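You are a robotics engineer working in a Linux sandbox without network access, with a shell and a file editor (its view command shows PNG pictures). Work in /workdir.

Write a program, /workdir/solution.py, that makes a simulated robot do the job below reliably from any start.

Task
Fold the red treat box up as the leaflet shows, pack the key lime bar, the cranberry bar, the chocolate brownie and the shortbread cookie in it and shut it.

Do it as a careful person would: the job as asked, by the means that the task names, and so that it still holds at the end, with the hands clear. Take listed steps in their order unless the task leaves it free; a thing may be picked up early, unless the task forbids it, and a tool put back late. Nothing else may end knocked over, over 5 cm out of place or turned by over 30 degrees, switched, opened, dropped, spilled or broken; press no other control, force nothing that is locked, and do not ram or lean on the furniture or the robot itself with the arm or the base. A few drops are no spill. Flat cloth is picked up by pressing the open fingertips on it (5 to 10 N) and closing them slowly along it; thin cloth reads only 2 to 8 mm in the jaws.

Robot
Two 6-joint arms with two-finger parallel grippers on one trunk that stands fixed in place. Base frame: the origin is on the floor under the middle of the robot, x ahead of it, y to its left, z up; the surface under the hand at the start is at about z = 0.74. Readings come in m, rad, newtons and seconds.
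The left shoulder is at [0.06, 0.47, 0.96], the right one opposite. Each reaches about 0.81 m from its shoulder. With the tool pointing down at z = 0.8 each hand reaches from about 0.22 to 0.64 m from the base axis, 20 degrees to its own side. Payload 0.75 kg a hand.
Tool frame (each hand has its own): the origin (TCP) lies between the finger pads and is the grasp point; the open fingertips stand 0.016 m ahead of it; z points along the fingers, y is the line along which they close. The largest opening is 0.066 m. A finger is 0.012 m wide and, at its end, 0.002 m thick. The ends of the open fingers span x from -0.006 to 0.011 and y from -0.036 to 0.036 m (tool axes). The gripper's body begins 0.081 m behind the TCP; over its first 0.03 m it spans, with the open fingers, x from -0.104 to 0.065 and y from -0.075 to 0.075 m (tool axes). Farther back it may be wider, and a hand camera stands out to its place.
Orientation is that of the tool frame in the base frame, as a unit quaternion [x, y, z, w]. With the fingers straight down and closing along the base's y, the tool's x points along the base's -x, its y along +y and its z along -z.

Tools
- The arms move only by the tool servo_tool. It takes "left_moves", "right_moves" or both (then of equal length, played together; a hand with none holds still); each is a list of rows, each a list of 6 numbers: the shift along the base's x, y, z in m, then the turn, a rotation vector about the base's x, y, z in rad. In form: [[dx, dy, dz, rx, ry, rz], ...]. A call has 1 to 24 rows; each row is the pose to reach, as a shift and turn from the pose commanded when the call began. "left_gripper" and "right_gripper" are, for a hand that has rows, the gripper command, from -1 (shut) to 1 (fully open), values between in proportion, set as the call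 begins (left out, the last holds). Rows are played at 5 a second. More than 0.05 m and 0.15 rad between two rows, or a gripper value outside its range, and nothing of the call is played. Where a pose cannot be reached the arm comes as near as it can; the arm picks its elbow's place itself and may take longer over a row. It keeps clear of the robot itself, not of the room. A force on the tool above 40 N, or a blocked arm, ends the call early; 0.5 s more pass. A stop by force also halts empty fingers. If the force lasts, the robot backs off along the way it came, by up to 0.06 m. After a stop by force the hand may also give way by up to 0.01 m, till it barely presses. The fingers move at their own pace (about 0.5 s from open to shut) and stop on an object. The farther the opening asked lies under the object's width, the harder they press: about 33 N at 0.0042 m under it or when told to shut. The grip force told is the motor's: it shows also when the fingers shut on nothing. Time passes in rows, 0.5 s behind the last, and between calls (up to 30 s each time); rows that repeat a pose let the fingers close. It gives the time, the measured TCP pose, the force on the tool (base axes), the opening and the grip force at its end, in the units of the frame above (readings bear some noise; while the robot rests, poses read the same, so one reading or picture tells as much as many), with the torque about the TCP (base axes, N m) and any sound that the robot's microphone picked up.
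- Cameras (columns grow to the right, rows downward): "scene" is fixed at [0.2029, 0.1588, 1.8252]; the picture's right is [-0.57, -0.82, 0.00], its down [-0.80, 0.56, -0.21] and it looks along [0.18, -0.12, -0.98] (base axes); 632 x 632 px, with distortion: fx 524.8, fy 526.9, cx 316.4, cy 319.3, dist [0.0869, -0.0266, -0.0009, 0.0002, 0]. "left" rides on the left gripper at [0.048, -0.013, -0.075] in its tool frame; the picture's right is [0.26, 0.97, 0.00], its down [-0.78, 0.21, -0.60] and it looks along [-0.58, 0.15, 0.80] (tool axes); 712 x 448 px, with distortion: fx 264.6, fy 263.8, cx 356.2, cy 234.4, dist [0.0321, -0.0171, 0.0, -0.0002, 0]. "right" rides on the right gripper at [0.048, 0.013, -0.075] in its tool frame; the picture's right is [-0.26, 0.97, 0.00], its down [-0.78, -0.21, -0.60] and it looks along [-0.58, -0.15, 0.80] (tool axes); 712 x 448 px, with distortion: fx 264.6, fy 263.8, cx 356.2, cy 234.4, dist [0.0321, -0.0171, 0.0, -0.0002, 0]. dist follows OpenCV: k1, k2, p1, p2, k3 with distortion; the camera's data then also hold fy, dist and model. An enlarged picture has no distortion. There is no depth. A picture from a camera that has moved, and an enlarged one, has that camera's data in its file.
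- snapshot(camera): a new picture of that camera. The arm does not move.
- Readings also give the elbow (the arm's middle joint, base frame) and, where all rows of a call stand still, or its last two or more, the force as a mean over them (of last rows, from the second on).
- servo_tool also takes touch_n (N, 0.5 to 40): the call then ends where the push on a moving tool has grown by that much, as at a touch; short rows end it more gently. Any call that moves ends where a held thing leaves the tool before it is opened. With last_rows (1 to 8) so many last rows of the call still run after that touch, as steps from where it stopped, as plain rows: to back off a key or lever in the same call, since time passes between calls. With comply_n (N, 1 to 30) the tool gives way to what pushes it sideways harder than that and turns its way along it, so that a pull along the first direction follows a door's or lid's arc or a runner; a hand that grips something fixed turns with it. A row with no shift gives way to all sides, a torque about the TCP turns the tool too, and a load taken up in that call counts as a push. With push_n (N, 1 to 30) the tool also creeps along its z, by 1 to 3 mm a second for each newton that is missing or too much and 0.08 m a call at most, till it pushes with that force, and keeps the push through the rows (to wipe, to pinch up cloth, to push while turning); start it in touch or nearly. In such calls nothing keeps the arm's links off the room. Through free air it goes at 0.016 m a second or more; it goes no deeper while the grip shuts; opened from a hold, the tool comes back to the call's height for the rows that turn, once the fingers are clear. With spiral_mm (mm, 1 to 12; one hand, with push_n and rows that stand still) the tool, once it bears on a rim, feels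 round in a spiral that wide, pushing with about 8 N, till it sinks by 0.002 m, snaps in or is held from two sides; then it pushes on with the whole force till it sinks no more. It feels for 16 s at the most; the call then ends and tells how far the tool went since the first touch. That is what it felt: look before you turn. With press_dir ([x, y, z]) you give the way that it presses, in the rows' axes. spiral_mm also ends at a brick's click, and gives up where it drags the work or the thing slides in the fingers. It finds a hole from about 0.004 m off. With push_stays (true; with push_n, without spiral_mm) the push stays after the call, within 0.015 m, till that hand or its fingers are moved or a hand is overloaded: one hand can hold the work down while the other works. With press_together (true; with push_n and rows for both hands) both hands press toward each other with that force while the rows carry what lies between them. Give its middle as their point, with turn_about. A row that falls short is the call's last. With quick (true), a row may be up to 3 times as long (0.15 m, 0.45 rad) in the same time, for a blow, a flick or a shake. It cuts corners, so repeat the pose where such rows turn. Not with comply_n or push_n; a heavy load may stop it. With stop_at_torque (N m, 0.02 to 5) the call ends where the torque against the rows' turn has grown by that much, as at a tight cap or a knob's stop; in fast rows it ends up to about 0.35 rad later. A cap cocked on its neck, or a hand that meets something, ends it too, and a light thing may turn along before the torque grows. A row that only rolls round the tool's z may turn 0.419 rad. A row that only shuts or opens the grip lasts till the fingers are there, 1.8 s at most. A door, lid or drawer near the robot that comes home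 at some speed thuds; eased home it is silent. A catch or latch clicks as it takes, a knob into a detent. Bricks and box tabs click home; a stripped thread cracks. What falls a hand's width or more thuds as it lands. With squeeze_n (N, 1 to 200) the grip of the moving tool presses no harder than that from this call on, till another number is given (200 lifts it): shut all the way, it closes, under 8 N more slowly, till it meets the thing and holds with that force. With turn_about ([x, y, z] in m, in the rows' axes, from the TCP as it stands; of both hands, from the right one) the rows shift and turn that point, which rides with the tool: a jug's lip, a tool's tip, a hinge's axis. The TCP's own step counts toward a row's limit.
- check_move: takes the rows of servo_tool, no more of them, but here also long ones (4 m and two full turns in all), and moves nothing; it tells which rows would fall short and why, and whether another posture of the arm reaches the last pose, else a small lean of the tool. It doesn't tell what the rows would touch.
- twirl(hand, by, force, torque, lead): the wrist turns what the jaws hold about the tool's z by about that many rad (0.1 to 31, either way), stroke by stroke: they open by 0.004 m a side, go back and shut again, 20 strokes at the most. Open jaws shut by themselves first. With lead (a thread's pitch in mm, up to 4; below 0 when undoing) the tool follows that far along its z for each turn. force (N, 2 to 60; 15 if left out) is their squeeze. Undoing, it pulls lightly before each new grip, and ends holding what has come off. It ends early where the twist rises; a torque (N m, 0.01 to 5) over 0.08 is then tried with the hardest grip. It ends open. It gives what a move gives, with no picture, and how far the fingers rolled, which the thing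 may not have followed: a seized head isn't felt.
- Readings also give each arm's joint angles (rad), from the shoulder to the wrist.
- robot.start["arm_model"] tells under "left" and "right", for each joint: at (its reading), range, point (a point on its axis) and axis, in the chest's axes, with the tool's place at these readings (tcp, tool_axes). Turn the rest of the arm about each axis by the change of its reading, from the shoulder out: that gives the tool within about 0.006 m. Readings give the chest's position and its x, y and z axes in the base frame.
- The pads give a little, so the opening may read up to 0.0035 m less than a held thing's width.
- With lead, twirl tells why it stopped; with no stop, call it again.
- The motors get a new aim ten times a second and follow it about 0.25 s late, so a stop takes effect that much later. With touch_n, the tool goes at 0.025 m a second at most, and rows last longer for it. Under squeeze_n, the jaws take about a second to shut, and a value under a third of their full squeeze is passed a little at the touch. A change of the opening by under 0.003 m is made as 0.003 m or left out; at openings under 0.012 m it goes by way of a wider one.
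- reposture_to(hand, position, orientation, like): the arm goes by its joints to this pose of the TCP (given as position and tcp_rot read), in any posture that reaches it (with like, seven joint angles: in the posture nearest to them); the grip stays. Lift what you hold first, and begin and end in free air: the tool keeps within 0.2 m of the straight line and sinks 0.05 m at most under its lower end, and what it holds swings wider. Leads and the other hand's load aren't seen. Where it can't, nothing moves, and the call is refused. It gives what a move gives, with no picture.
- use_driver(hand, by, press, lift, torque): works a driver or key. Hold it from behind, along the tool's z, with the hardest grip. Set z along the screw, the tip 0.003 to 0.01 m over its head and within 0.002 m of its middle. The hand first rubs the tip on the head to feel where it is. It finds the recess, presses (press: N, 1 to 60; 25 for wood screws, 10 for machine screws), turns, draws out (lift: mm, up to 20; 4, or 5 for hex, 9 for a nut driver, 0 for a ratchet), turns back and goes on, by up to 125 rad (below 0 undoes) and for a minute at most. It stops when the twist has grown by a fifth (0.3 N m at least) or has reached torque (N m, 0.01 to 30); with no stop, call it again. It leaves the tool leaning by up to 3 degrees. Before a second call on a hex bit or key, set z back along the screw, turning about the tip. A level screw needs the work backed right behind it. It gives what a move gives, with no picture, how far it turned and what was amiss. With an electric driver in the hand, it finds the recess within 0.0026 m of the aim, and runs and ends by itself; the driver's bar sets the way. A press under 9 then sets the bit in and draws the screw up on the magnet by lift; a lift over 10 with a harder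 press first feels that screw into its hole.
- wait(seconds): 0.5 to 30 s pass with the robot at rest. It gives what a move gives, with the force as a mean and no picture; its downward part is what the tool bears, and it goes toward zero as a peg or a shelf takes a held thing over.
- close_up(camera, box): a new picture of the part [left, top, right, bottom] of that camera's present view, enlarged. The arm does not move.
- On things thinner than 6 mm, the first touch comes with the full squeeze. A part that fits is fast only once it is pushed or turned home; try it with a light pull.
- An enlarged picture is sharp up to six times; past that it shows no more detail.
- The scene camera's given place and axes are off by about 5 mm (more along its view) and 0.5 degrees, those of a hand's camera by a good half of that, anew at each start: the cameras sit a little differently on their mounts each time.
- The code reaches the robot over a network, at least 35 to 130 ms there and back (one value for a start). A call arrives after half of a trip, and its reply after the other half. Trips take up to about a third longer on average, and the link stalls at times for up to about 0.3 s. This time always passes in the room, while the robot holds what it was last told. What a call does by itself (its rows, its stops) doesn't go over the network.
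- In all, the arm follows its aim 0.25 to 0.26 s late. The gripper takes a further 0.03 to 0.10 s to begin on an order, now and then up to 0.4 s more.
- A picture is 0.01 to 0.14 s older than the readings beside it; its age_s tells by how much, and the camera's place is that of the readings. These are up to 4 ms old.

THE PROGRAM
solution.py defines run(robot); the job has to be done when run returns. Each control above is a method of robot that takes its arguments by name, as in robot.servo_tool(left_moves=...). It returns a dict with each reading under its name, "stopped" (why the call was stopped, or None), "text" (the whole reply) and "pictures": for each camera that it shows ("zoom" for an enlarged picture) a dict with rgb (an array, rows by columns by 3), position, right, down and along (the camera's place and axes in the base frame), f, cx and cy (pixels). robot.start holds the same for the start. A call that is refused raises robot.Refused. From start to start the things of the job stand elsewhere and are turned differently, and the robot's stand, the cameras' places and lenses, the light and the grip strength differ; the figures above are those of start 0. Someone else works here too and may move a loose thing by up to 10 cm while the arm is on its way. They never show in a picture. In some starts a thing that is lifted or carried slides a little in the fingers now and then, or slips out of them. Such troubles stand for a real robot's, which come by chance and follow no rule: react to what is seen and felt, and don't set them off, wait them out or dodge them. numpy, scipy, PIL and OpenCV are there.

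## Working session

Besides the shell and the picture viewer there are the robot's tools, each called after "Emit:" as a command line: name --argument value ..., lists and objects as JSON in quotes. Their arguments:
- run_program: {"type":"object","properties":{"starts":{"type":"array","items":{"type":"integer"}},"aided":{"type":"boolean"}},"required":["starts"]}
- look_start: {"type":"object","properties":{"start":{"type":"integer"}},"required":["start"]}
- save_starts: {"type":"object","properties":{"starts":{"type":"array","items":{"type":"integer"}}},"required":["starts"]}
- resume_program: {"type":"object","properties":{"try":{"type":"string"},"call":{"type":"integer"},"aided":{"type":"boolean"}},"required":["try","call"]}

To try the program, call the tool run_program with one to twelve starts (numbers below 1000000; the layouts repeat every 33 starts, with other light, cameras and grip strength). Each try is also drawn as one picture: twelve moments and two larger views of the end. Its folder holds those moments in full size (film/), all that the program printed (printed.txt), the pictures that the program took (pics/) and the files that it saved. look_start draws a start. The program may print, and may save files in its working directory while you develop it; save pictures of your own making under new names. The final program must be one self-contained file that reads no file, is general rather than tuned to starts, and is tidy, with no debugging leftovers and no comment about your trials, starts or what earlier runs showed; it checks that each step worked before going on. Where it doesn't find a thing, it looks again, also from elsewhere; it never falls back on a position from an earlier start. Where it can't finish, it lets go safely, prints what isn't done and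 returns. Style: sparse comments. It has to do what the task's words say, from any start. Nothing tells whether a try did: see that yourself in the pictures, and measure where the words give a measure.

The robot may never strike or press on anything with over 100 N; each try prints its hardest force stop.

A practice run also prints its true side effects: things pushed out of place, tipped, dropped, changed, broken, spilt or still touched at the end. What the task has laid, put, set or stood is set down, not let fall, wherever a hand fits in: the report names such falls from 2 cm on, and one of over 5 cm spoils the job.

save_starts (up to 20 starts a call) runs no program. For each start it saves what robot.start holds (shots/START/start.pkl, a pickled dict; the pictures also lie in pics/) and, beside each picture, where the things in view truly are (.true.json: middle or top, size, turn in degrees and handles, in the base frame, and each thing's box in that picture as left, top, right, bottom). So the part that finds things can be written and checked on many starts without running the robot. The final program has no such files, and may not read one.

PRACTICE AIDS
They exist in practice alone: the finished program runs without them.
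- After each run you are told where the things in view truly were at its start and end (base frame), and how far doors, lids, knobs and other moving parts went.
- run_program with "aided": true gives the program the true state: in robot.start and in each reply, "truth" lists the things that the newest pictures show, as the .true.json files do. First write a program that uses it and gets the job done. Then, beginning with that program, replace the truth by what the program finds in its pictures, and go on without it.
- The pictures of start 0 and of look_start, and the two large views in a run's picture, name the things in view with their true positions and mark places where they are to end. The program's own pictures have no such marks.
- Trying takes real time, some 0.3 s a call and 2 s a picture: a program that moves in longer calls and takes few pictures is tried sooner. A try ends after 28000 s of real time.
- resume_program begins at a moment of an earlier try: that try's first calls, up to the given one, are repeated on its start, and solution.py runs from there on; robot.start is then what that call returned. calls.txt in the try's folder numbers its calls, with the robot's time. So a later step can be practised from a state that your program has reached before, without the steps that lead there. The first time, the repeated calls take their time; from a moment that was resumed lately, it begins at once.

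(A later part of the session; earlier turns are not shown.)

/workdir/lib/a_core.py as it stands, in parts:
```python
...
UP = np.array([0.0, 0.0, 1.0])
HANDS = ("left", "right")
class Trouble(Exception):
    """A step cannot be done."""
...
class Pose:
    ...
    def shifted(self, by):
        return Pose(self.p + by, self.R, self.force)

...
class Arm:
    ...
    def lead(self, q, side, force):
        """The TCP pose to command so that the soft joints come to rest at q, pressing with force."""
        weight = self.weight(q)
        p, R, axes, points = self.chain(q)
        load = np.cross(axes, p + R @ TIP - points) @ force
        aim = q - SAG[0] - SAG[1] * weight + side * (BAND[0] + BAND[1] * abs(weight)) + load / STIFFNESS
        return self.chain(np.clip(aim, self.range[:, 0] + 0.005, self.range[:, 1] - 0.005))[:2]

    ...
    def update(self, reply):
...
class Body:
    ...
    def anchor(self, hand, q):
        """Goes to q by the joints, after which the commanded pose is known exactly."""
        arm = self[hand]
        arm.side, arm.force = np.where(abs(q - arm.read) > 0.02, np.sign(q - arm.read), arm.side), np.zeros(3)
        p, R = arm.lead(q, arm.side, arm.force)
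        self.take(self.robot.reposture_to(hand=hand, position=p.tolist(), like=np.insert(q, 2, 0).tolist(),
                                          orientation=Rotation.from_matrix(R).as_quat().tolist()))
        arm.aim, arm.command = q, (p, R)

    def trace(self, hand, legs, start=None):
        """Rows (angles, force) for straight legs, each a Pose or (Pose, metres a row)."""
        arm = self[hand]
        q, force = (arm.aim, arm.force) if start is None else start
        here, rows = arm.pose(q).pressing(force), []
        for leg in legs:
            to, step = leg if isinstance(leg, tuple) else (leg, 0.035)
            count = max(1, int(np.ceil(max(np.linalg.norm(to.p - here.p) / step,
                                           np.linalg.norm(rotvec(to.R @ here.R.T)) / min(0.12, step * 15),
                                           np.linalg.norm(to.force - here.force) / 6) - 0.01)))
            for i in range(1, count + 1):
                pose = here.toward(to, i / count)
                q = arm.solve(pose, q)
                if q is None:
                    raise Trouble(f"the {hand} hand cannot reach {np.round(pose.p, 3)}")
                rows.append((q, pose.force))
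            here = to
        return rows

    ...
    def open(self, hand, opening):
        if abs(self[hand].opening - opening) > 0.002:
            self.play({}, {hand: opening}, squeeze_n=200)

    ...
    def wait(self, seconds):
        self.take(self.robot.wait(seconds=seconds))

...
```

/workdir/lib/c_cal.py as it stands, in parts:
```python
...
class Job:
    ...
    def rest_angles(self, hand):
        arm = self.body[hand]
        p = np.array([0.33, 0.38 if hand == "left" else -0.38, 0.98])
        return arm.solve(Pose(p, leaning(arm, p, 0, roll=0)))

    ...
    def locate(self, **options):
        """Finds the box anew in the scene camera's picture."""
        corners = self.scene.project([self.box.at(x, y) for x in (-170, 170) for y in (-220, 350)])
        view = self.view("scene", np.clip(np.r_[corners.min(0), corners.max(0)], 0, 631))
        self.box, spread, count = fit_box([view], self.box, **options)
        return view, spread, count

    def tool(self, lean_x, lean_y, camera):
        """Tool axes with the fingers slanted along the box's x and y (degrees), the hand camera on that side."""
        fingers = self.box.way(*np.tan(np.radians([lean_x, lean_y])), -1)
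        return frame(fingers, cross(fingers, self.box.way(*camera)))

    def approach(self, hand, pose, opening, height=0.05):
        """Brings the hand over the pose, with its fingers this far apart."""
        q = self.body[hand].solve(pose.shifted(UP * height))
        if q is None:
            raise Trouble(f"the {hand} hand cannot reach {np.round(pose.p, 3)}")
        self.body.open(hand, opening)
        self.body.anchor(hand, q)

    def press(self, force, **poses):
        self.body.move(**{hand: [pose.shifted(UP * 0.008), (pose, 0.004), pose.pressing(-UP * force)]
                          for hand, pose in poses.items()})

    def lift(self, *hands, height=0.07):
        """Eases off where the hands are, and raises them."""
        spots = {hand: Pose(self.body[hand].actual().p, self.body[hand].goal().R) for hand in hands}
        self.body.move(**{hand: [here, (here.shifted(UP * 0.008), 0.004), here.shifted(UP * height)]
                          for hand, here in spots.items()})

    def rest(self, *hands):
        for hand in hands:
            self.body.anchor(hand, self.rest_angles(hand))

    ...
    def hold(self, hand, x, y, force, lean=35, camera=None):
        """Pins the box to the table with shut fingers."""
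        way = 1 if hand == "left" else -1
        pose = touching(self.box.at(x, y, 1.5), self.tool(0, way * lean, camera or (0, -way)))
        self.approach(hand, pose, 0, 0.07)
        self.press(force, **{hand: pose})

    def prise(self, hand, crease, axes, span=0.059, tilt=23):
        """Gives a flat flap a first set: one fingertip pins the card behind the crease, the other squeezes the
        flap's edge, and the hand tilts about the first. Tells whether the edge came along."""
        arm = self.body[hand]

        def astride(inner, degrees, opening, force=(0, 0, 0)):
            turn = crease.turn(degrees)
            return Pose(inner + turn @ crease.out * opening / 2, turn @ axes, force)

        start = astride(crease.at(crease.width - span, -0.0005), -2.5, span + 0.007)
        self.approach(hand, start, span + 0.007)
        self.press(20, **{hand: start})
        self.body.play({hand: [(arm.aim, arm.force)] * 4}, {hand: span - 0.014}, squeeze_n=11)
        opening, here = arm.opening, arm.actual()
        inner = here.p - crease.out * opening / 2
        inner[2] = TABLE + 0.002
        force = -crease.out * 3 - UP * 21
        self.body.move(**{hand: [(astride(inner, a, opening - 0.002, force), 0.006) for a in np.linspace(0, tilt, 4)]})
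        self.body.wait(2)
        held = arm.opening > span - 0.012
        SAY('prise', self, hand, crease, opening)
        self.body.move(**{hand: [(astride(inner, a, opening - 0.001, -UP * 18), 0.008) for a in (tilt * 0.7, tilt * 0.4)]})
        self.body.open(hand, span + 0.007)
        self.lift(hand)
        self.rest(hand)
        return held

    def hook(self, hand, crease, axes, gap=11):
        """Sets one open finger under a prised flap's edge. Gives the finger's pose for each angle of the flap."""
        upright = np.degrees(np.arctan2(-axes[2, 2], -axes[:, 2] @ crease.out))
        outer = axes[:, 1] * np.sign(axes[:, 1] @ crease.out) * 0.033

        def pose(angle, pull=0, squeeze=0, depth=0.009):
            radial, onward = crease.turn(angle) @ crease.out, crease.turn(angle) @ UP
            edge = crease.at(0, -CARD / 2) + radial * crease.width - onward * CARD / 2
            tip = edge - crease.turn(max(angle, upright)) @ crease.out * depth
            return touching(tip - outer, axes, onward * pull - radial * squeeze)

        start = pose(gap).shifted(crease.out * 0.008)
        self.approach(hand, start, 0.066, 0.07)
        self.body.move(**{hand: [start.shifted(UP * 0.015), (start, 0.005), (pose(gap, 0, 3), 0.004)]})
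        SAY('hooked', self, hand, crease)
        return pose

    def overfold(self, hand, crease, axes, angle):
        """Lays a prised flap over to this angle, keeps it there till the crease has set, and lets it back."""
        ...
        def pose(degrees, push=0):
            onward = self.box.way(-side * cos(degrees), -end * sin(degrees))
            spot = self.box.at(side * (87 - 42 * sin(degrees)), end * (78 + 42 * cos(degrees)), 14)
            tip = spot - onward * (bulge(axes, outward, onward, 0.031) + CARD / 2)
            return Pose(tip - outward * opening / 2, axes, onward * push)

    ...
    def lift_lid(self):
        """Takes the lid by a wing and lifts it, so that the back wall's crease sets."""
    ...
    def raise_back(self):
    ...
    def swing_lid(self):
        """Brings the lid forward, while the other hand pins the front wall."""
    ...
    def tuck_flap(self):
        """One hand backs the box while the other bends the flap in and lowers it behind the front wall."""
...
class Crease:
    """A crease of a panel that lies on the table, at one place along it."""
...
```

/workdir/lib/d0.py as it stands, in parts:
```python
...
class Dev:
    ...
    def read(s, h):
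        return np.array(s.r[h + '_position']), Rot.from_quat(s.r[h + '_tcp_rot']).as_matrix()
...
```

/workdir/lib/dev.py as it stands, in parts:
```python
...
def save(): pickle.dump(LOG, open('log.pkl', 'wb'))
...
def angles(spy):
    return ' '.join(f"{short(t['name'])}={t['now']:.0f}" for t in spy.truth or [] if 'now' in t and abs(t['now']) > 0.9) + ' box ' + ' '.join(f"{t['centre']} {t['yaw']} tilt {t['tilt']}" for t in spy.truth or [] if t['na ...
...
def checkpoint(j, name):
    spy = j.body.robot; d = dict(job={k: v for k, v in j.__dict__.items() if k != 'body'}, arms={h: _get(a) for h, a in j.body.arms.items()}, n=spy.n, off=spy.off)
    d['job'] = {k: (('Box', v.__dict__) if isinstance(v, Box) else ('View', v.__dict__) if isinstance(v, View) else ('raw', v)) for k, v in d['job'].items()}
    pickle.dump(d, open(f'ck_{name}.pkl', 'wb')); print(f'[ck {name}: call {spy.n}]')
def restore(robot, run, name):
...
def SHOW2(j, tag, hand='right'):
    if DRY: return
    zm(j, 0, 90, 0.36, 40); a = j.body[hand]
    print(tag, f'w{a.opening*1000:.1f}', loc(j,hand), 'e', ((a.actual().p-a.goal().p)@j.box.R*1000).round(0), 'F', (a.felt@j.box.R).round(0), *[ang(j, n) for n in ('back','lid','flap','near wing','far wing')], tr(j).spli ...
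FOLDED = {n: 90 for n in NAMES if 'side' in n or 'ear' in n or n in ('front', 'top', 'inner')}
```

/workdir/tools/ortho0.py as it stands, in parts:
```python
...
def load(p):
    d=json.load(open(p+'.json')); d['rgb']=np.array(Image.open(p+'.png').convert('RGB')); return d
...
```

```bash
cd /workdir; cat lib/dev.py; cat mk; cat tools/dry2.py; ls lib tools exp
```

```text
# ---- dev only
import pickle, sys
np.set_printoptions(precision=4, suppress=True, linewidth=200)
LOG = []; EXTRA = []
class Spy:
    def __init__(s, robot):
        s.robot = robot; s.start = robot.start; s.Refused = robot.Refused; s.n = 0; s.off = np.zeros(3); s.truth = robot.start.get('truth')
        LOG.append(('start', {}, robot.start))
    def __getattr__(s, name):
        def call(**kw):
            r = getattr(s.robot, name)(**kw); s.n += 1
            if r.get('truth'): s.truth = r['truth']
            EXTRA.extend(l[-70:] for l in r.get('text', '').split('\n') if l and not l.startswith(('left_', 'right_', 'chest', 'clock', 'left joints allow', 'right joints allow')) and name in ('servo_tool', 'wait', 'reposture_to'))
            LOG.append((name, kw, r)); return r
        return call
def save(): pickle.dump(LOG, open('log.pkl', 'wb'))
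def short(n): return ''.join(w[0].upper()+w[1:2] for w in n.replace('red treat box','').split())
def angles(spy):
    return ' '.join(f"{short(t['name'])}={t['now']:.0f}" for t in spy.truth or [] if 'now' in t and abs(t['now']) > 0.9) + ' box ' + ' '.join(f"{t['centre']} {t['yaw']} tilt {t['tilt']}" for t in spy.truth or [] if t['name'] == 'red treat box')
def pix(pic, P):
    q = (np.asarray(P) - pic['position']) @ np.array([pic['right'], pic['down'], pic['along']]).T
    return np.array([pic['f'] * q[0] / q[2] + pic['cx'], pic['f'] * q[1] / q[2] + pic['cy']])
def zoom(b, P, size=0.3):
    sc = b.robot.start['pictures']['scene']; c = pix(sc, P); w = sc['f'] * size / 2 / np.linalg.norm(P - sc['position'])
    return b.look('scene', [c[0]-w, c[1]-w, c[0]+w, c[1]+w])
def err(b, h): return f"{h[0]}err {((b[h].actual().p - b[h].goal().p) * 1000).round(1)} F {b[h].felt}"
def lean(arm, p, tilt, y):
    out = unit((p - arm.shoulder) * [1, 1, 0]); t = np.radians(tilt)
    return frame(out * np.sin(t) - UP * np.cos(t), y)
sd = lambda a: np.sin(np.radians(a)); cd = lambda a: np.cos(np.radians(a))
NPIC = [0]
def overlay(view, box, name=None):
    o = view.picture['rgb'].copy(); P, N, K, G, M = view.outline_misfit(box, 3)
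    for u, m in zip(view.project(P), M): cv2.circle(o, (int(u[0]+.5), int(u[1]+.5)), 0, (0,255,0) if abs(m) < 1.2 else (0,255,255))
    NPIC[0] += 1; cv2.imwrite(name or f'ov{NPIC[0]:02d}.png', o[..., ::-1])
def DBG(*a): pass

import os
def _get(o): return {k: v for k, v in o.__dict__.items() if k not in ('robot',)}
def checkpoint(j, name):
    spy = j.body.robot; d = dict(job={k: v for k, v in j.__dict__.items() if k != 'body'}, arms={h: _get(a) for h, a in j.body.arms.items()}, n=spy.n, off=spy.off)
    d['job'] = {k: (('Box', v.__dict__) if isinstance(v, Box) else ('View', v.__dict__) if isinstance(v, View) else ('raw', v)) for k, v in d['job'].items()}
    pickle.dump(d, open(f'ck_{name}.pkl', 'wb')); print(f'[ck {name}: call {spy.n}]')
def restore(robot, run, name):
    d = pickle.load(open(f'/workdir/runs/{run}/ck_{name}.pkl', 'rb')); spy = Spy(robot); spy.n = d['n']; spy.off = d['off']
    j = Job.__new__(Job)
    for k, (kind, v) in d['job'].items():
        if kind != 'raw': o = globals()[kind].__new__(globals()[kind]); o.__dict__.update(v); v = o
        setattr(j, k, v)
    j.body = b = Body.__new__(Body); b.robot = spy; b.arms = {}; b.reply = None
    for h, v in d['arms'].items(): a = b.arms[h] = Arm.__new__(Arm); a.__dict__.update(v)
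    return j
TRUE = {'near side':'right side','far side':'left side','near front ear':'right front ear','far front ear':'left front ear','near back ear':'right back ear','far back ear':'left back ear','front':'front wall','top':'wall top','inner':'inner wall','back':'back wall','lid':'lid','flap':'lid flap','near wing':'right lid wing','far wing':'left lid wing'}
def ang(j, n): return ([t['now'] for t in j.body.robot.truth or [] if t['name'] == 'red treat box ' + TRUE[n]] + [np.nan])[0]
def zm(j, x=0, y=0, size=0.33, z=0):
    P = j.box.at(x, y, z); c = j.scene.project(P); w = j.scene.picture['f'] * size / 2 / np.linalg.norm(P - j.scene.p)
    return j.view('scene', np.clip([c[0]-w, c[1]-w, c[0]+w, c[1]+w], 0, 631))
def loc(j, h, f=0): a = j.body[h].actual(); return j.box.local(a.p + f*a.R[:,1]*j.body[h].opening/2).round(1)
def felt(j, h): return f'F{(j.body[h].felt @ j.box.R).round(0)} P{(j.body[h].push() @ j.box.R).round(0)}'
def tr(j):
    out = ' '.join(f"{n}={ang(j,n):.0f}" for n in TRUE if abs(ang(j,n)) > 0.9)
    for t in j.body.robot.truth or []:
        if t['name'] == 'red treat box': out += f" box {j.box.local(np.array(t['centre']) + j.body.robot.off).round(0)} {(t['yaw'] - np.degrees(j.box.yaw) + 180) % 360 - 180:.1f} tilt {t['tilt']}"
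    return out
def setoff(j):
    spy = j.body.robot
    for t in spy.truth or []:
        if t['name'] == 'red treat box': spy.off = j.box.p - t['centre']

DRY = False
def SAY(tag, j, h, crease=None, *more):
    if DRY: return
    a = j.body[h]; sg = 1; name = getattr(crease, 'name', crease)
    if hasattr(crease, 'out'): sg = np.sign(a.actual().R[:,1] @ crease.out)
    if name and np.isnan(ang(j, name)):
        R, t = j.box.frames()[name][:2]; c = j.box.local(R @ np.r_[PANELS[name][3].mean(0), 0] + t); zm(j, c[0], c[1], 0.2, c[2])
    print(tag, f't{j.body.reply["clock"]:.0f} w{a.opening*1000:.1f}', loc(j,h,sg), 'e', ((a.actual().p-a.goal().p)@j.box.R*1000).round(0), 'F', (a.felt@j.box.R).round(0), ang(j,name) if name else '', *more, *EXTRA)
    EXTRA.clear()

def mkshow(j, hand='left', names=('front','top','inner','near side','near front ear')):
    b = j.body
    def show(tag):
        if DRY: return
        zm(j, 0, -80, 0.22, 30); a = b[hand]; f, t, i = (ang(j, n) for n in ('front','top','inner'))
        ty = -81.5 - 48.1*cd(f) - 6.8*cd(f+t) - 49*cd(f+t+i); tz = 1.5 + 48.1*sd(f) + 6.8*sd(f+t) + 49*sd(f+t+i) - 1.5*abs(cd(f+t+i))
        print(tag, f'w{b["left"].opening*1000:.1f} g{b.reply["left_grip_force"]:.0f}', loc(j,hand), 'e', ((a.actual().p-a.goal().p)@j.box.R*1000).round(0), 'F', (a.felt@j.box.R).round(0), [ang(j, n) for n in names], f'tab {ty:.1f} {tz:.1f}', *[e[-40:] for e in EXTRA]); EXTRA.clear()
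    return show

def SHOW(j, tag): mkshow(j)(tag)

def SHOW2(j, tag, hand='right'):
    if DRY: return
    zm(j, 0, 90, 0.36, 40); a = j.body[hand]
    print(tag, f'w{a.opening*1000:.1f}', loc(j,hand), 'e', ((a.actual().p-a.goal().p)@j.box.R*1000).round(0), 'F', (a.felt@j.box.R).round(0), *[ang(j, n) for n in ('back','lid','flap','near wing','far wing')], tr(j).split('box')[-1], *[e[-40:] for e in EXTRA]); EXTRA.clear()
FOLDED = {n: 90 for n in NAMES if 'side' in n or 'ear' in n or n in ('front', 'top', 'inner')}
#!/bin/bash
cat lib/a_core.py lib/b_see.py lib/c_*.py lib/dev.py "$@" > solution.py
# kinematic clearance check: dry2.py "x,y,yaw" "statements using j"
import sys,pickle,os,numpy as np
from scipy.spatial import cKDTree
from scipy.spatial.transform import Rotation as Rot
G={}; exec(compile(open('/workdir/solution.py').read(),'solution.py','exec'),G); globals().update({k:v for k,v in G.items() if not k.startswith('__')})
st=pickle.load(open('/workdir/shots/18/start.pkl','rb'))
def grid(x,y,z,s=8):
    a=[np.linspace(l,h,max(2,int((h-l)/s)+1)) for l,h in (x,y,z)]; P=np.stack(np.meshgrid(*a,indexing='ij'),-1).reshape(-1,3)
    return P[np.any((P==[x[0],y[0],z[0]])|(P==[x[1],y[1],z[1]]),1)]
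def cloud(h,w):
    c=-13 if h=='left' else 13
    body=np.vstack([grid((-16,22),(-76,76),(-98,-71)),grid((45,64),(c-12,c+12),(-92,-72),6),grid((20,50),(c-3,c+3),(-92,-84)),grid((-110,-62),(-23,23),(-137,-92)),grid((-62,-25),(-23,23),(-137,-110)),grid((-28,35),(-35,35),(-215,-98),12)])
    F=[]
    for z in np.linspace(16.5,-71,20):
        xl,xh=np.interp(-z,[-16.5,48,71],[0,-25,-20]),np.interp(-z,[-16.5,38,50,71],[9,22,30,22]); yi,yo=max(0,8-z)*0.087,np.interp(-z,[-16.5,35,55],[2,23,26])
        F+=[[x,s*(w*500+y),z] for s in (1,-1) for x in np.linspace(xl,xh,5) for y in (yi,(yi+yo)/2,yo)]
    return body/1000,np.array(F)/1000
def boxcloud(box):
    out=[]
    for i,(R,t,_,_) in enumerate(box.frames().values()):
        ij=np.argwhere(LABELS[::16,::16]==i)[:,::-1]*16/4000-[0.15,0.25]; P=np.vstack([np.c_[ij,np.full(len(ij),0.0015)],EDGE_POINTS[EDGE_PANELS==i]]); out.append(P@R.T+t)
    return np.vstack(out)
class Fake:
    Refused=RuntimeError; start=st; w={'left':0.066,'right':0.066}; t=0; truth=[]; n=0; off=np.zeros(3)
    def reply(s):
        r=dict(st,clock=s.t,stopped=None,text='')
        for h,a in j.body.arms.items():
            p,R=a.chain(a.aim)[:2]; r[h+'_position']=list(p); r[h+'_tcp_rot']=list(Rot.from_matrix(R).as_quat()); r[h+'_joint angles']=list(np.insert(a.aim,2,0)); r[h+'_gripper_width']=s.w[h]
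        return r
    def reposture_to(s,hand,like,**k): j.body[hand].aim=np.delete(like,2); s.t+=1; return s.reply()
    def servo_tool(s,**k): s.t+=0.6+0.2*max(len(v) for n,v in k.items() if 'moves' in n); return s.reply()
    def wait(s,seconds): s.t+=seconds; return s.reply()
    def snapshot(s,camera): return dict(pictures={camera:st['pictures'][camera]})
    def close_up(s,camera,box): return dict(pictures={'zoom':st['pictures'][camera]})
f=Fake(); j=Job(f); x,y,yaw=eval(sys.argv[1]); j.box=Box([x,y,0.74],rot(UP*np.radians(yaw)))
for h in HANDS: j.body[h].aim=j.body[h].read=j.rest_angles(h)
G['DRY']=True; G['zm']=lambda *a:None
Job.locate=lambda s,*a,**k:(None,np.zeros(9),999)
M={}; play0=Body.play
def note(k,v,info=''):
    if k not in M or v<M[k][0]: M[k]=(v,info)
def play(b,rows,grip=None,**o):
    for h,w in (grip or {}).items(): f.w[h]=G.get('DRYW',lambda h,w,o:w)(h,w,o)
    tag=sys._getframe(1); names=[]
    while tag and len(names)<4:
        if tag.f_code.co_name not in ('move','<module>','anchor'): names.append(f'{tag.f_code.co_name}:{tag.f_lineno}')
        tag=tag.f_back
    tag='<'.join(names[:2]); T=cKDTree(boxcloud(j.box)); C={h:cloud(h,f.w[h]) for h in HANDS}
    for i in range(max([len(r) for r in rows.values()]+[0])):
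        W={}
        for h in HANDS:
            a=b[h]; q=rows[h][min(i,len(rows[h])-1)][0] if h in rows else a.aim; p,R,_,pts=a.chain(q); body,fin=(c@R.T+p for c in C[h])
            fore=pts[2]+(pts[3]-pts[2])*np.linspace(0,1,16)[:,None]; W[h]=np.vstack([body,fin]),fore
            if h in rows:
                note('table',body[:,2].min()-0.74,tag); note('box',T.query(body)[0].min(),tag); A=np.vstack([body,fin])
                note('leaflet',(0.60+0.55*(A[:,2]-0.74)-A[:,0]).min(),tag); note('q4',abs(q[4])/1000*57.3,tag); note('lim',np.minimum(q-a.range[:,0],a.range[:,1]-q).min()/1000*57.3,tag)
                note('reach',0.6059-np.linalg.norm(pts[3]-pts[0]),tag); low=A[A[:,2]<0.86]; note('platform',(low[:,0].min() if len(low) else 1)-0.2,tag)
                prev=rows[h][min(i,len(rows[h])-1)-1][0] if 0<i else a.aim; note('-dq',-abs(q-prev).max()*57.3/1000,tag)
        (A,fa),(B,fb)=W['left'],W['right']; tb=cKDTree(B)
        note('hands',min(tb.query(A)[0].min(),tb.query(fa)[0].min()-0.035,cKDTree(A).query(fb)[0].min()-0.035),tag)
    if 'dry' not in o: return play0(b,rows,grip,**o)
anchor0=Body.anchor
def anchor(b,h,q):
    a=b[h]; rows=[(a.aim+(q-a.aim)*t,np.zeros(3)) for t in np.linspace(0,1,16)[1:]]; keep={k:M.get(k) for k in ('q4','-dq')}
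    play(b,{h:rows},dry=True)
    for k,v in keep.items():
        if v: M[k]=v
        else: M.pop(k,None)
    anchor0(b,h,q); f.t+=1.5
Body.anchor=anchor; Body.play=play; os.chdir('/tmp')
for stmt in sys.argv[2:]:
    M.clear(); t0=f.t
    try: exec(stmt)
    except Trouble as e: print('TROUBLE',e)
    lim=dict(table=25,box=15,leaflet=20,q4=15,lim=8,reach=12,platform=20,hands=30); lim['-dq']=-17
    print(stmt[:50],f'{f.t-t0:.0f}s',' '.join(f"{k}={v*1000:.0f}"+(f'[{i}]' if v*1000<lim[k] else '') for k,(v,i) in M.items()))
exp:
e1.py
e10.py
e11.py
e12.py
e13.py
e14.py
e15.py
e16.py
e17.py
e18.py
e19.py
e2.py
e20.py
e21.py
e22.py
e23.py
e24.py
e25.py
e26.py
e27.py
e28.py
e3.py
e4.py
e5.py
e6.py
e7.py
e8.py
e9.py
none.py

lib:
a_core.py
b_see.py
c_cal.py
d0.py
dev.py
k0.py

tools:
cmdest.py
ctl.py
ctl2.py
ctl3.py
dry.py
dry2.py
fing.py
fit0.py
kin0.py
kin1.py
mont.py
ortho0.py
ortho1.py
replay.py
summ.py
t_scene.py
tips.py
```

Emit:
resume_program --try "runs/040_start18" --call 187 --aided true

```text
start 18: the program crashed; ended at 475 s after 42 calls; force stops 0; side effects: none; picture: runs/044_start18/film.png
truly, at the start (base frame, m): red treat box middle [0.424, 0.149, 0.741], turned -175.0 degrees; key lime bar middle [0.431, 0.468, 0.749], turned -144.0 degrees; red treat box inside top [0.424, 0.148, 0.743], turned -175.0 degrees; cranberry bar middle [0.326, 0.401, 0.749], turned -169.0 degrees; chocolate brownie middle [0.588, 0.349, 0.749], turned 123.0 degrees; shortbread cookie middle [0.48, -0.237, 0.749], turned 94.0 degrees; red treat box right back ear middle [0.323, 0.035, 0.741], turned to 0.0 degrees (shut 90.0, open 0.0); red treat box right lid wing middle [0.342, -0.068, 0.741], turned to 0.0 degrees (shut 90.0, open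 0.0); red treat box inner wall middle [0.41, 0.309, 0.741], turned to 0.0 degrees (shut 90.0, open 0.0); red treat box wall top middle [0.412, 0.282, 0.741], turned to -0.0 degrees (shut 90.0, open 0.0); red treat box right side middle [0.314, 0.14, 0.741], turned to 0.0 degrees (shut 90.0, open 0.0); red treat box front wall middle [0.415, 0.255, 0.741], turned to -0.0 degrees (shut 90.0, open 0.0); red treat box back wall middle [0.433, 0.044, 0.741], turned to -0.0 degrees (shut 90.0, open 0.0); red treat box lid middle [0.442, -0.056, 0.741], turned to 0.0 degrees (shut 90.0, open 0.0); red treat box left front ear middle [0.525, 0.266, 0.741], turned to -0.0 degrees (shut 90.0, open 0.0); red treat box right front ear middle [0.304, 0.247, 0.741], turned to -0.0 degrees (shut 90.0, open 0.0)
truly, at the end (base frame, m): red treat box middle [0.424, 0.124, 0.742], turned 179.0 degrees; key lime bar middle [0.431, 0.468, 0.749], turned -144.0 degrees; red treat box inside top [0.424, 0.122, 0.743], turned 179.0 degrees; cranberry bar middle [0.326, 0.401, 0.749], turned -169.0 degrees; chocolate brownie middle [0.588, 0.349, 0.749], turned 123.0 degrees; shortbread cookie middle [0.48, -0.237, 0.749], turned 94.0 degrees; red treat box right lid wing middle [0.321, -0.084, 0.745], turned to 10.4 degrees (shut 90.0, open 0.0); red treat box lid middle [0.421, -0.082, 0.741], turned to 0.0 degrees (shut 90.0, open 0.0); red treat box lid flap middle [0.42, -0.178, 0.742], turned to 0.3 degrees (shut 90.0, open 0.0); red treat box left lid wing middle [0.502, -0.086, 0.76], turned to 94.4 degrees (shut 90.0, open 0.0); red treat box right back ear middle [0.363, 0.042, 0.765], turned to 80.5 degrees (shut 90.0, open 0.0); red treat box back wall middle [0.423, 0.018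, 0.742], turned to -0.0 degrees (shut 90.0, open 0.0); red treat box left back ear middle [0.483, 0.041, 0.765], turned to 81.2 degrees (shut 90.0, open 0.0); red treat box right side middle [0.337, 0.125, 0.766], turned to 90.0 degrees (shut 90.0, open 0.0); red treat box wall top middle [0.424, 0.203, 0.79], turned to 81.3 degrees (shut 90.0, open 0.0); red treat box right front ear middle [0.367, 0.203, 0.766], turned to 89.6 degrees (shut 90.0, open 0.0)
truly, parts that move: red treat box right back ear turns from 90 (shut) to 0 (open) degrees: 0 at the start, 0 to 80.6 on the way, 80.5 at the end; red treat box right lid wing turns from 90 (shut) to 0 (open) degrees: 0 at the start, 0 to 36.9 on the way, 10.4 at the end; red treat box inner wall turns from 90 (shut) to 0 (open) degrees: 0 at the start, 0 to 97.8 on the way, 97.7 at the end; red treat box wall top turns from 90 (shut) to 0 (open) degrees: -0 at the start, -0 to 81.3 on the way, 81.3 at the end; red treat box right side turns from 90 (shut) to 0 (open) degrees: 0 at the start, 0 to 90 on the way, 90 at the end; red treat box front wall turns from 90 (shut) to 0 (open) degrees: -0 at the start, -0 to 89.5 on the way, 89.5 at the end; red treat box back wall turns from 90 (shut) to 0 (open) degrees: -0 at the start, -0.3 to 0.3 on the way, -0 at the end; red treat box lid turns from 90 (shut) to 0 (open) degrees: 0 at the start, -0.4 to 0.2 on the way, 0 at the end
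prise t395 w41.8 [-101.6  236.4   17. ] e [ 9.  1. -5.] F [-3. -1. 16.] 2.2 0.0594
prise t416 w51.8 [119.6 236.1  21.6] e [-0.  0. -2.] F [ 8.  2. 20.] 36.9 0.0551
hooked t432 w65.3 [-121.2  239.3    2.5] e [-3. -1.  1.] F [-21.  -8.  -5.] 6.1
dwelt t446 w64.8 [-47.5 241.4  11.5] e [ 6.  2. -5.] F [-2.  1.  4.] 160.1 11N lag -2.0
hooked t455 w64.5 [116.6 237.2   4.6] e [-1. -3.  3.] F [6. 3. 6.] 3.2
dwelt t467 w64.3 [ 50.9 243.6  14.2] e [-3.  4. -5.] F [4. 2. 4.] 10.4 6N lag -1.0
Traceback (most recent call last):
  File "solution.py", line 1078, in run
    look(); wings(j, look); checkpoint(j, 'wings'); flap(j, look); checkpoint(j, 'flap')
            ~~~~~^^^^^^^^^
  File "solution.py", line 1068, in wings
    j.lift('left'); j.rest(*HANDS); look()
                    ~~~~~~^^^^^^^^
  File "solution.py", line 676, in rest
    self.body.anchor(hand, self.rest_angles(hand))
    ~~~~~~~~~~~~~~~~^^^^^^^^^^^^^^^^^^^^^^^^^^^^^^
  File "solution.py", line 228, in anchor
    self.take(self.robot.reposture_to(hand=hand, position=p.tolist(), like=np.insert(q, 2, 0).tolist(),
              ~~~~~~~~~~~~~~~~~~~~~~~^^^^^^^^^^^^^^^^^^^^^^^^^^^^^^^^^^^^^^^^^^^^^^^^^^^^^^^^^^^^^^^^^^
  File "solution.py", line 977, in call
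    r = getattr(s.robot, name)(**kw); s.n += 1
Refused: it found no way there; nothing moved
```

```bash
cd /workdir; cat runs/044_start18/calls.txt | tail -45; ls runs/044_start18 runs/044_start18/pics; cat tools/replay.py | head -40
```

```text
184 374.1 s servo_tool
185 375.9 s reposture_to
186 377.8 s reposture_to
187 378.0 s close_up
188 378.1 s close_up
189 379.6 s servo_tool
190 381.7 s reposture_to
191 384.0 s servo_tool
192 390.2 s servo_tool
193 392.2 s servo_tool
194 394.9 s wait
195 396.3 s servo_tool
196 397.4 s servo_tool
197 399.4 s servo_tool
198 401.2 s reposture_to
199 401.4 s close_up
200 403.2 s reposture_to
201 405.4 s servo_tool
202 411.7 s servo_tool
203 413.8 s servo_tool
204 416.4 s wait
205 417.9 s servo_tool
206 418.9 s servo_tool
207 420.9 s servo_tool
208 422.5 s reposture_to
209 422.6 s close_up
210 423.9 s servo_tool
211 425.8 s reposture_to
212 428.1 s servo_tool
213 430.4 s reposture_to
214 432.4 s servo_tool
215 436.6 s servo_tool
216 437.5 s servo_tool
217 438.3 s servo_tool
218 445.9 s wait
219 448.2 s servo_tool
220 449.8 s servo_tool
221 452.9 s reposture_to
222 454.9 s servo_tool
223 459.2 s servo_tool
224 466.8 s wait
225 468.9 s servo_tool
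226 470.5 s servo_tool
227 472.8 s servo_tool
228 474.7 s reposture_to
runs/044_start18:
calls.txt
film
film.png
log.pkl
pics
printed.txt
solution.py

runs/044_start18/pics:
228_zoom.json
228_zoom.png
229_zoom.json
229_zoom.png
241_zoom.json
241_zoom.png
252_zoom.json
252_zoom.png
# replay a run's logged replies through its own solution.py; prints aim/command/read joints for one hand in a clock range
import sys,pickle,os,io,contextlib,numpy as np
run,h,t0,t1=sys.argv[1],sys.argv[2],float(sys.argv[3]),float(sys.argv[4])
log=pickle.load(open(f'runs/{run}/log.pkl','rb')); G={}; exec(compile(open(f'runs/{run}/solution.py').read(),'s','exec'),G)
np.set_printoptions(precision=3,suppress=True,linewidth=200); out=[]
class Fake:
    Refused=RuntimeError; start=log[0][2]; i=0
    def __getattr__(s,n):
        def call(**k): s.i+=1; return log[s.i][2]
        return call
old=G['Body'].take
def take(b,r):
    old(b,r); a=b[h]
    if t0<=r['clock']<=t1:
        p,R=a.command; rg=a.range; a.range=rg+[-1,1]; o,sh=a.offsets,a.shift; a.offsets,a.shift=o*0,sh*0; qc=a.solve(G['Pose'](p+R@G['TIP'],R),a.aim); a.range,a.offsets,a.shift=rg,o,sh
        out.append(f"{r['clock']:.1f} aim {a.aim} read-aim {((a.read-a.aim)*1000).round()} read-cmd {((a.read-qc)*1000).round() if qc is not None else None} F {a.felt} w {a.opening}")
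G['Body'].take=take; os.chdir('/tmp')
with contextlib.redirect_stdout(io.StringIO()):
    try: G['run'](Fake())
    except Exception as e: out.append(repr(e))
print('\n'.join(out))
```

View /workdir/runs/044_start18/film.png

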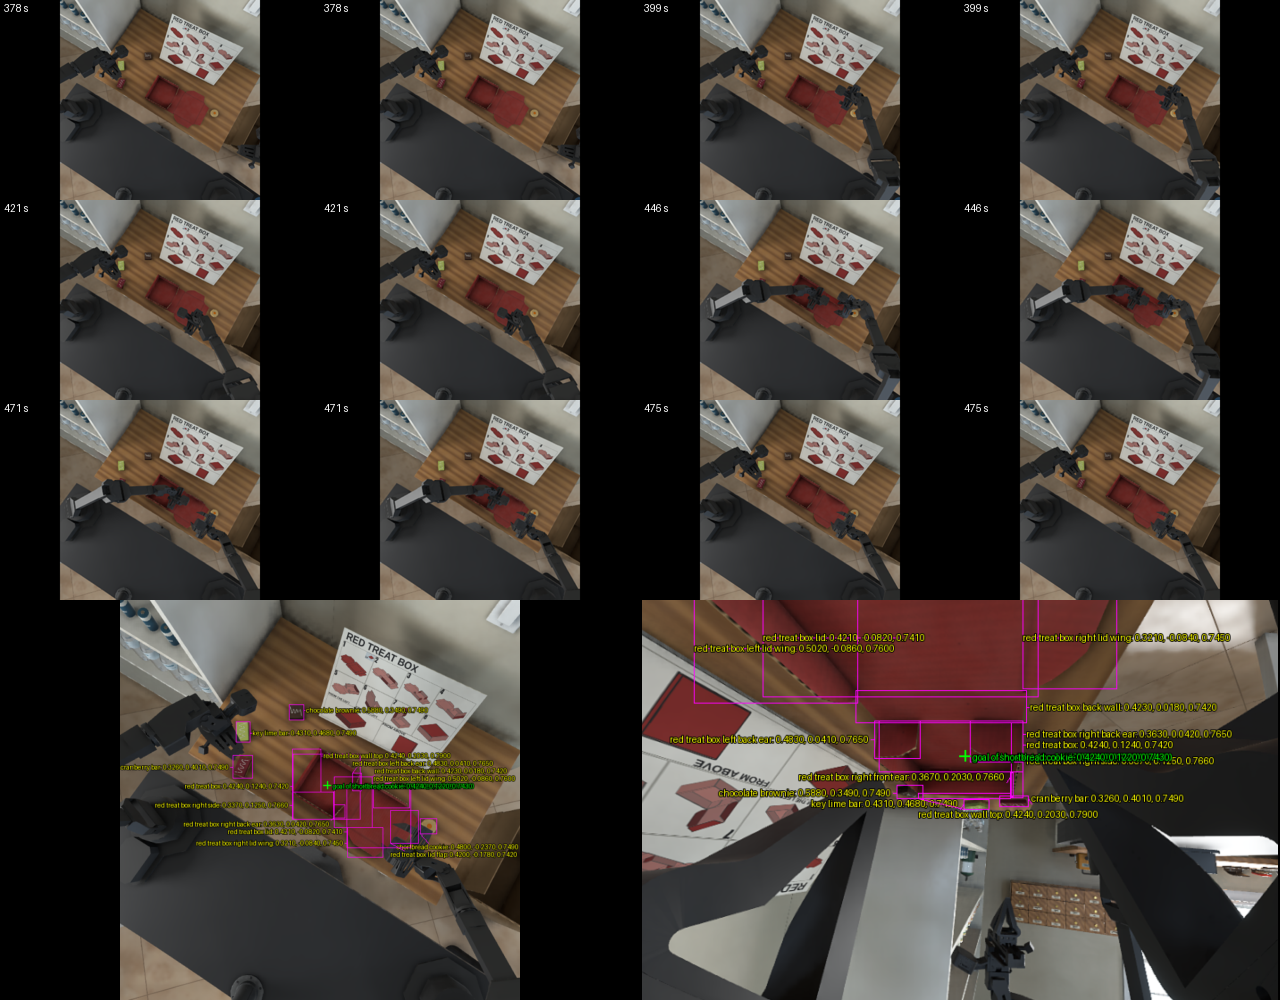

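```bash
cd /workdir; cat > /tmp/a.py <<'E'
import pickle,numpy as np
np.set_printoptions(precision=4,suppress=True,linewidth=200)
log=pickle.load(open('runs/044_start18/log.pkl','rb'))
for i,(n,k,r) in enumerate(log):
    t=[(x['centre'],x['yaw']) for x in r.get('truth') or [] if x['name']=='red treat box']
    w=[(x['name'][14:],x['now']) for x in r.get('truth') or [] if 'wing' in x['name']]
    print(i,n,r.get('clock'),t,w,r.get('right_position'),r.get('right_force'))
E
python /tmp/a.py | tail -32; python tools/replay.py 044_start18 right 450 476; python -c "
import pickle
d=pickle.load(open('/workdir/runs/040_start18/ck_rolled.pkl','rb')); print(d['off'], d['job']['box'][1]['p'])
for h in d['arms']: print(h, d['arms'][h]['offsets'], d['arms'][h]['shift'])"
```

```text
10 servo_tool 399.4 [([0.419, 0.127, 0.742], -178.0)] [('left lid wing', 2.2), ('right lid wing', 0.4)] [0.5179, -0.1097, 0.8356] [0.1, 0.6, -4.7]
11 reposture_to 401.2 [([0.419, 0.127, 0.742], -178.0)] [('right lid wing', 0.4)] [0.3392, -0.3844, 1.0012] [6.9, 3.2, 0.7]
12 close_up None [([0.419, 0.127, 0.742], -178.0)] [('right lid wing', 0.4)] None None
13 reposture_to 403.2 [([0.419, 0.127, 0.742], -178.0)] [('right lid wing', 0.4), ('left lid wing', 2.2)] [0.3294, -0.1119, 0.8107] [-4.7, -6.5, 2.1]
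14 servo_tool 405.4 [([0.419, 0.127, 0.742], -178.0)] [('right lid wing', 0.4), ('left lid wing', 2.2)] [0.3281, -0.1138, 0.7585] [1.9, 2.4, 22.4]
15 servo_tool 411.7 [([0.415, 0.126, 0.742], -178.0)] [('right lid wing', 0.3), ('left lid wing', 2.2)] [0.3275, -0.1138, 0.7585] [-0.3, -1.7, 24.1]
16 servo_tool 413.8 [([0.415, 0.126, 0.742], -178.0)] [('right lid wing', 36.6), ('left lid wing', 2.2)] [0.3376, -0.1136, 0.7708] [-8.4, -3.4, 21.0]
17 wait 416.4 [([0.415, 0.126, 0.742], -178.0)] [('right lid wing', 36.9), ('left lid wing', 2.3)] [0.3378, -0.1136, 0.7709] [-7.5, -2.2, 20.2]
18 servo_tool 417.9 [([0.415, 0.126, 0.742], -178.0)] [('right lid wing', 15.6), ('left lid wing', 2.3)] [0.3265, -0.1141, 0.7647] [2.9, 5.9, 8.0]
19 servo_tool 418.9 [([0.419, 0.128, 0.742], -178.0)] [('right lid wing', 14.9), ('left lid wing', 2.3)] [0.323, -0.1138, 0.7659] [-1.6, 1.7, 12.2]
20 servo_tool 420.9 [([0.419, 0.128, 0.742], -178.0)] [('right lid wing', 14.9), ('left lid wing', 2.3)] [0.3233, -0.1139, 0.8362] [0.9, -1.1, -4.7]
21 reposture_to 422.5 [([0.419, 0.128, 0.742], -178.0)] [('right lid wing', 14.9)] [0.3391, -0.3846, 1.001] [6.1, 3.0, 1.5]
22 close_up None [([0.419, 0.128, 0.742], -178.0)] [('right lid wing', 14.9)] None None
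23 servo_tool 423.9 [([0.419, 0.128, 0.742], -178.0)] [('right lid wing', 14.9)] [0.3383, -0.385, 1.0007] [6.8, 3.3, 1.5]
24 reposture_to 425.8 [([0.419, 0.128, 0.742], -178.0)] [('right lid wing', 14.9), ('left lid wing', 2.3)] [0.3381, -0.3854, 1.0006] [6.4, 2.1, 0.8]
25 servo_tool 428.1 [([0.419, 0.127, 0.742], -178.0)] [('right lid wing', 14.9), ('left lid wing', 2.3)] [0.338, -0.3855, 1.0006] [5.4, 1.2, 0.5]
26 reposture_to 430.4 [([0.419, 0.127, 0.742], -178.0)] [('left lid wing', 2.3), ('right lid wing', 14.9)] [0.5231, -0.1155, 0.8375] [-14.2, -8.5, 2.0]
27 servo_tool 432.4 [([0.419, 0.127, 0.742], -178.0)] [('left lid wing', 6.1), ('right lid wing', 14.9)] [0.5193, -0.1151, 0.7691] [21.0, 8.9, -5.1]
28 servo_tool 436.6 [([0.423, 0.125, 0.742], 179.0)] [('left lid wing', 138.4), ('right lid wing', 14.9)] [0.453, -0.1193, 0.788] [8.4, 2.3, 3.0]
29 servo_tool 437.5 [([0.423, 0.125, 0.742], 179.0)] [('left lid wing', 147.1), ('right lid wing', 14.9)] [0.4501, -0.1192, 0.7848] [3.5, 1.1, 5.3]
30 servo_tool 438.3 [([0.423, 0.125, 0.742], 179.0)] [('left lid wing', 156.0), ('right lid wing', 14.9)] [0.4478, -0.1191, 0.7809] [3.0, 0.5, 4.8]
31 wait 445.9 [([0.423, 0.125, 0.742], 179.0)] [('left lid wing', 160.1), ('right lid wing', 14.9)] [0.4465, -0.1194, 0.7791] [2.4, -0.9, 4.0]
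32 servo_tool 448.2 [([0.423, 0.125, 0.742], 179.0)] [('left lid wing', 94.4), ('right lid wing', 14.9)] [0.4863, -0.1171, 0.7991] [-11.8, -5.4, 1.7]
33 servo_tool 449.8 [([0.423, 0.125, 0.742], 179.0)] [('left lid wing', 94.4), ('right lid wing', 14.9)] [0.4881, -0.1191, 0.8693] [0.3, 0.2, -4.0]
34 reposture_to 452.9 [([0.423, 0.125, 0.742], 179.0)] [('right lid wing', 14.9), ('left lid wing', 94.4)] [0.3371, -0.127, 0.8352] [6.3, 4.5, -3.6]
35 servo_tool 454.9 [([0.423, 0.125, 0.742], 179.0)] [('right lid wing', 3.2), ('left lid wing', 94.4)] [0.3437, -0.1241, 0.7668] [-5.8, -3.6, 6.4]
36 servo_tool 459.2 [([0.423, 0.125, 0.742], 179.0)] [('right lid wing', 10.4), ('left lid wing', 94.4)] [0.4104, -0.1278, 0.7774] [-5.4, -3.6, 4.6]
37 wait 466.8 [([0.423, 0.125, 0.742], 179.0)] [('right lid wing', 10.4), ('left lid wing', 94.4)] [0.4116, -0.1274, 0.7776] [-4.1, -1.7, 3.6]
38 servo_tool 468.9 [([0.423, 0.125, 0.742], 179.0)] [('right lid wing', 10.4), ('left lid wing', 94.4)] [0.3743, -0.1266, 0.7966] [5.8, 3.8, -5.2]
39 servo_tool 470.5 [([0.423, 0.125, 0.742], 179.0)] [('left lid wing', 94.4), ('right lid wing', 10.4)] [0.3779, -0.126, 0.8709] [-1.0, 0.5, -4.7]
40 servo_tool 472.8 [([0.424, 0.124, 0.742], 179.0)] [('left lid wing', 94.4), ('right lid wing', 10.4)] [0.3777, -0.1263, 0.8714] [0.3, -0.3, -5.6]
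41 reposture_to 474.7 [([0.424, 0.124, 0.742], 179.0)] [('right lid wing', 10.4), ('left lid wing', 94.4)] [0.3779, -0.1259, 0.8723] [-0.1, 0.8, -5.3]
452.9 aim [ 0.498  0.813  1.045  0.576  1.346 -1.256] read-aim [  235.  -506.  1171. -2049. -1704.  1823.] read-cmd [  241.  -469.  1192. -2046. -1710.  1815.] F [ 6.3  4.5 -3.6] w 0.0643
454.9 aim [ 0.716  0.538  2.181 -1.074 -0.431  0.111] read-aim [ 2. -3. -5.  2. -2.  8.] read-cmd [16.  2. 14.  0. -1.  2.] F [-5.8 -3.6  6.4] w 0.0645
459.2 aim [ 0.611  0.572  1.98  -1.519 -0.433  0.505] read-aim [-6. 10. -1.  4.  9. -8.] read-cmd [ 7.  7. 14. -2.  7. -0.] F [-5.4 -3.6  4.6] w 0.0643
466.8 aim [ 0.611  0.572  1.98  -1.519 -0.433  0.505] read-aim [-8. 12. -5.  4.  7. -8.] read-cmd [ 5.  9. 10. -1.  5. -0.] F [-4.1 -1.7  3.6] w 0.0643
468.9 aim [ 0.663  0.478  2.098 -1.42  -0.407  0.443] read-aim [-2.  0.  3.  3.  1. -8.] read-cmd [-8. 29.  0. -5.  0. -1.] F [ 5.8  3.8 -5.2] w 0.0643
470.5 aim [ 0.66   0.287  2.085 -1.852 -0.421  0.917] read-aim [ -1.  -6.  -1. -12.   4.  18.] read-cmd [ 2. 21. 18. -8.  6. 11.] F [-1.   0.5 -4.7] w 0.0643
472.8 aim [ 0.66   0.287  2.085 -1.852 -0.421  0.917] read-aim [ -1.  -8.  -2. -24.   2.  24.] read-cmd [  2.  20.  17. -20.   4.  17.] F [ 0.3 -0.3 -5.6] w 0.0643
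474.7 aim [ 0.66   0.287  2.085 -1.852 -0.421  0.917] read-aim [ -1.  -9.  -3. -24.   1.  24.] read-cmd [  2.  18.  16. -20.   4.  17.] F [-0.1  0.8 -5.3] w 0.0643
IndexError('list index out of range')
[-0.00028778  0.00153698 -0.001     ] [0.41425515 0.12638256 0.74      ]
left [ 0.00400484 -0.00529103  0.00143528  0.01338631  0.01908462 -0.02312563] [ 0.00598151  0.00407871 -0.0031642 ]
right [-0.0138568  -0.00252755  0.00514428  0.01169333 -0.03106896  0.04781691] [-0.0098022   0.00575413 -0.00321262]
```

```bash
cd /workdir; python - <<'E'
import re
s=open('lib/a_core.py').read()
s=s.replace('''    def trace(self, hand, legs, start=None):''','''    def travel(self, hand, q):
        """Goes to q through free air, by way of higher postures where the straight way dips or is refused."""
        arm = self[hand]
        for rise in (0, 0.1, 0.2, 0.3, 0.45):
            higher = np.eye(6)[1] * -rise
            way = [arm.read, arm.read + higher, q + higher, q] if rise else [arm.read, q]
            heights = [arm.pose(a + (b - a) * part).p[2] for a, b in zip(way, way[1:]) for part in np.linspace(0, 1, 9)]
            if min(heights) > min(heights[0], heights[-1]) - 0.008:
                try:
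                    for goal in way[1:]:
                        self.anchor(hand, goal)
                    return
                except self.robot.Refused:
                    pass
        raise Trouble(f"the {hand} arm finds no way")

    def trace(self, hand, legs, start=None):''')
s=s.replace('''        arm.side, arm.force = np.where(abs(q - arm.read) > 0.02, np.sign(q - arm.read), arm.side), np.zeros(3)
        p, R = arm.lead(q, arm.side, arm.force)
''','''        side = np.where(abs(q - arm.read) > 0.02, np.sign(q - arm.read), arm.side)
        p, R = arm.lead(q, side, np.zeros(3))
''').replace('''        arm.aim, arm.command = q, (p, R)
''','''        arm.aim, arm.command, arm.side, arm.force = q, (p, R), side, np.zeros(3)
''')
open('lib/a_core.py','w').write(s)
s=open('lib/c_cal.py').read()
s=s.replace("self.body.anchor(hand, self.rest_angles(hand))","self.body.travel(hand, self.rest_angles(hand))")
s=s.replace('''        self.body.open(hand, opening)
        self.body.anchor(hand, q)''','''        self.body.open(hand, opening)
        self.body.travel(hand, q)''')
s=s.replace("def prise(self, hand, crease, axes, span=0.059, tilt=23):","def prise(self, hand, crease, axes, span=0.059, tilt=23, weight=22):")
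s=s.replace("self.press(20, **{hand: start})","self.press(weight - 1, **{hand: start})").replace("squeeze_n=11)","squeeze_n=weight * 0.55)").replace("force = -crease.out * 3 - UP * 21","force = -crease.out * 3 - UP * weight")
s=s.replace("start = pose(gap).shifted(crease.out * 0.008)","start = pose(gap).shifted(crease.out * 0.011)")
open('lib/c_cal.py','w').write(s)
E
cat > exp/e29.py <<'E'
def wings(j, look):
    for n, lean in (('far wing', -17), ('near wing', -8)):
        for w in (22, 24, 25):
            ok = j.prise('right', Crease(j.box, n, 235), j.tool(0, lean, (0, 1)), 0.057, 24, w); j.box.angles[n] = 12 * ok; look()
            if ok: break
    j.hold('left', 0, 152, 22, 38)
    for n, lean in (('far wing', (15, -30)), ('near wing', (-15, -42))):
        j.overfold('right', Crease(j.box, n, 240), j.tool(*lean, (0, 1)), 160); j.box.angles[n] = 92; j.rest('right'); look()
    j.lift('left'); j.rest(*HANDS); look()
def flap(j, look):
    for w in (22, 24, 25):
        ok = j.prise('right', Crease(j.box, 'flap', 0), j.tool(0, 0, (1, 0)), 0.057, 24, w); j.box.angles['flap'] = 12 * ok; look()
        if ok: break
    j.hold('left', 0, 145, 22, 40)
    j.overfold('right', Crease(j.box, 'flap', 0), j.tool(0, -25, (1, 0)), 116); j.box.angles['flap'] = 65
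    j.lift('left'); j.rest(*HANDS); look()
def run(robot):
    j = restore(robot, '040_start18', 'rolled'); b = j.body; j.box.angles.update(FOLDED | {'near back ear': 80, 'far back ear': 80})
    def look(*names): j.locate(creases=names)
    try:
        look(); wings(j, look); checkpoint(j, 'wings'); flap(j, look); checkpoint(j, 'flap')
        j.hold('left', 0, -10, 18, 15, (1, 0)); j.lift_lid(); j.raise_back(); j.lift('left', height=0.09); checkpoint(j, 'back')
        j.swing_lid(); checkpoint(j, 'swung'); j.tuck_flap(); j.rest(*HANDS); SHOW2(j, 'free'); b.wait(20); SHOW2(j, 'later')
    finally: save()
E
./mk exp/e29.py; python tools/dry2.py "0.418,0.127,181" "G['SHOW2']=lambda *a:0; j.box.angles.update(FOLDED)" "G['DRYW']=lambda h,w,o: w+0.012 if o.get('squeeze_n',200)<20 and w>0.02 else w" "wings(j,lambda:0)" "flap(j,lambda:0)"
```

```text
G['SHOW2']=lambda *a:0; j.box.angles.update(FOLDED 0s 
G['DRYW']=lambda h,w,o: w+0.012 if o.get('squeeze_ 0s 
wings(j,lambda:0) 102s table=30 box=16 leaflet=19[hook:761<overfold:767] lim=7[hook:761<overfold:767] reach=32 platform=26 hands=30[overfold:776<wings:1085] q4=21 -dq=-14
flap(j,lambda:0) 55s table=34 box=13[press:681<hold:719] leaflet=118 lim=18 reach=70 platform=143 hands=49 q4=33 -dq=-5
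```

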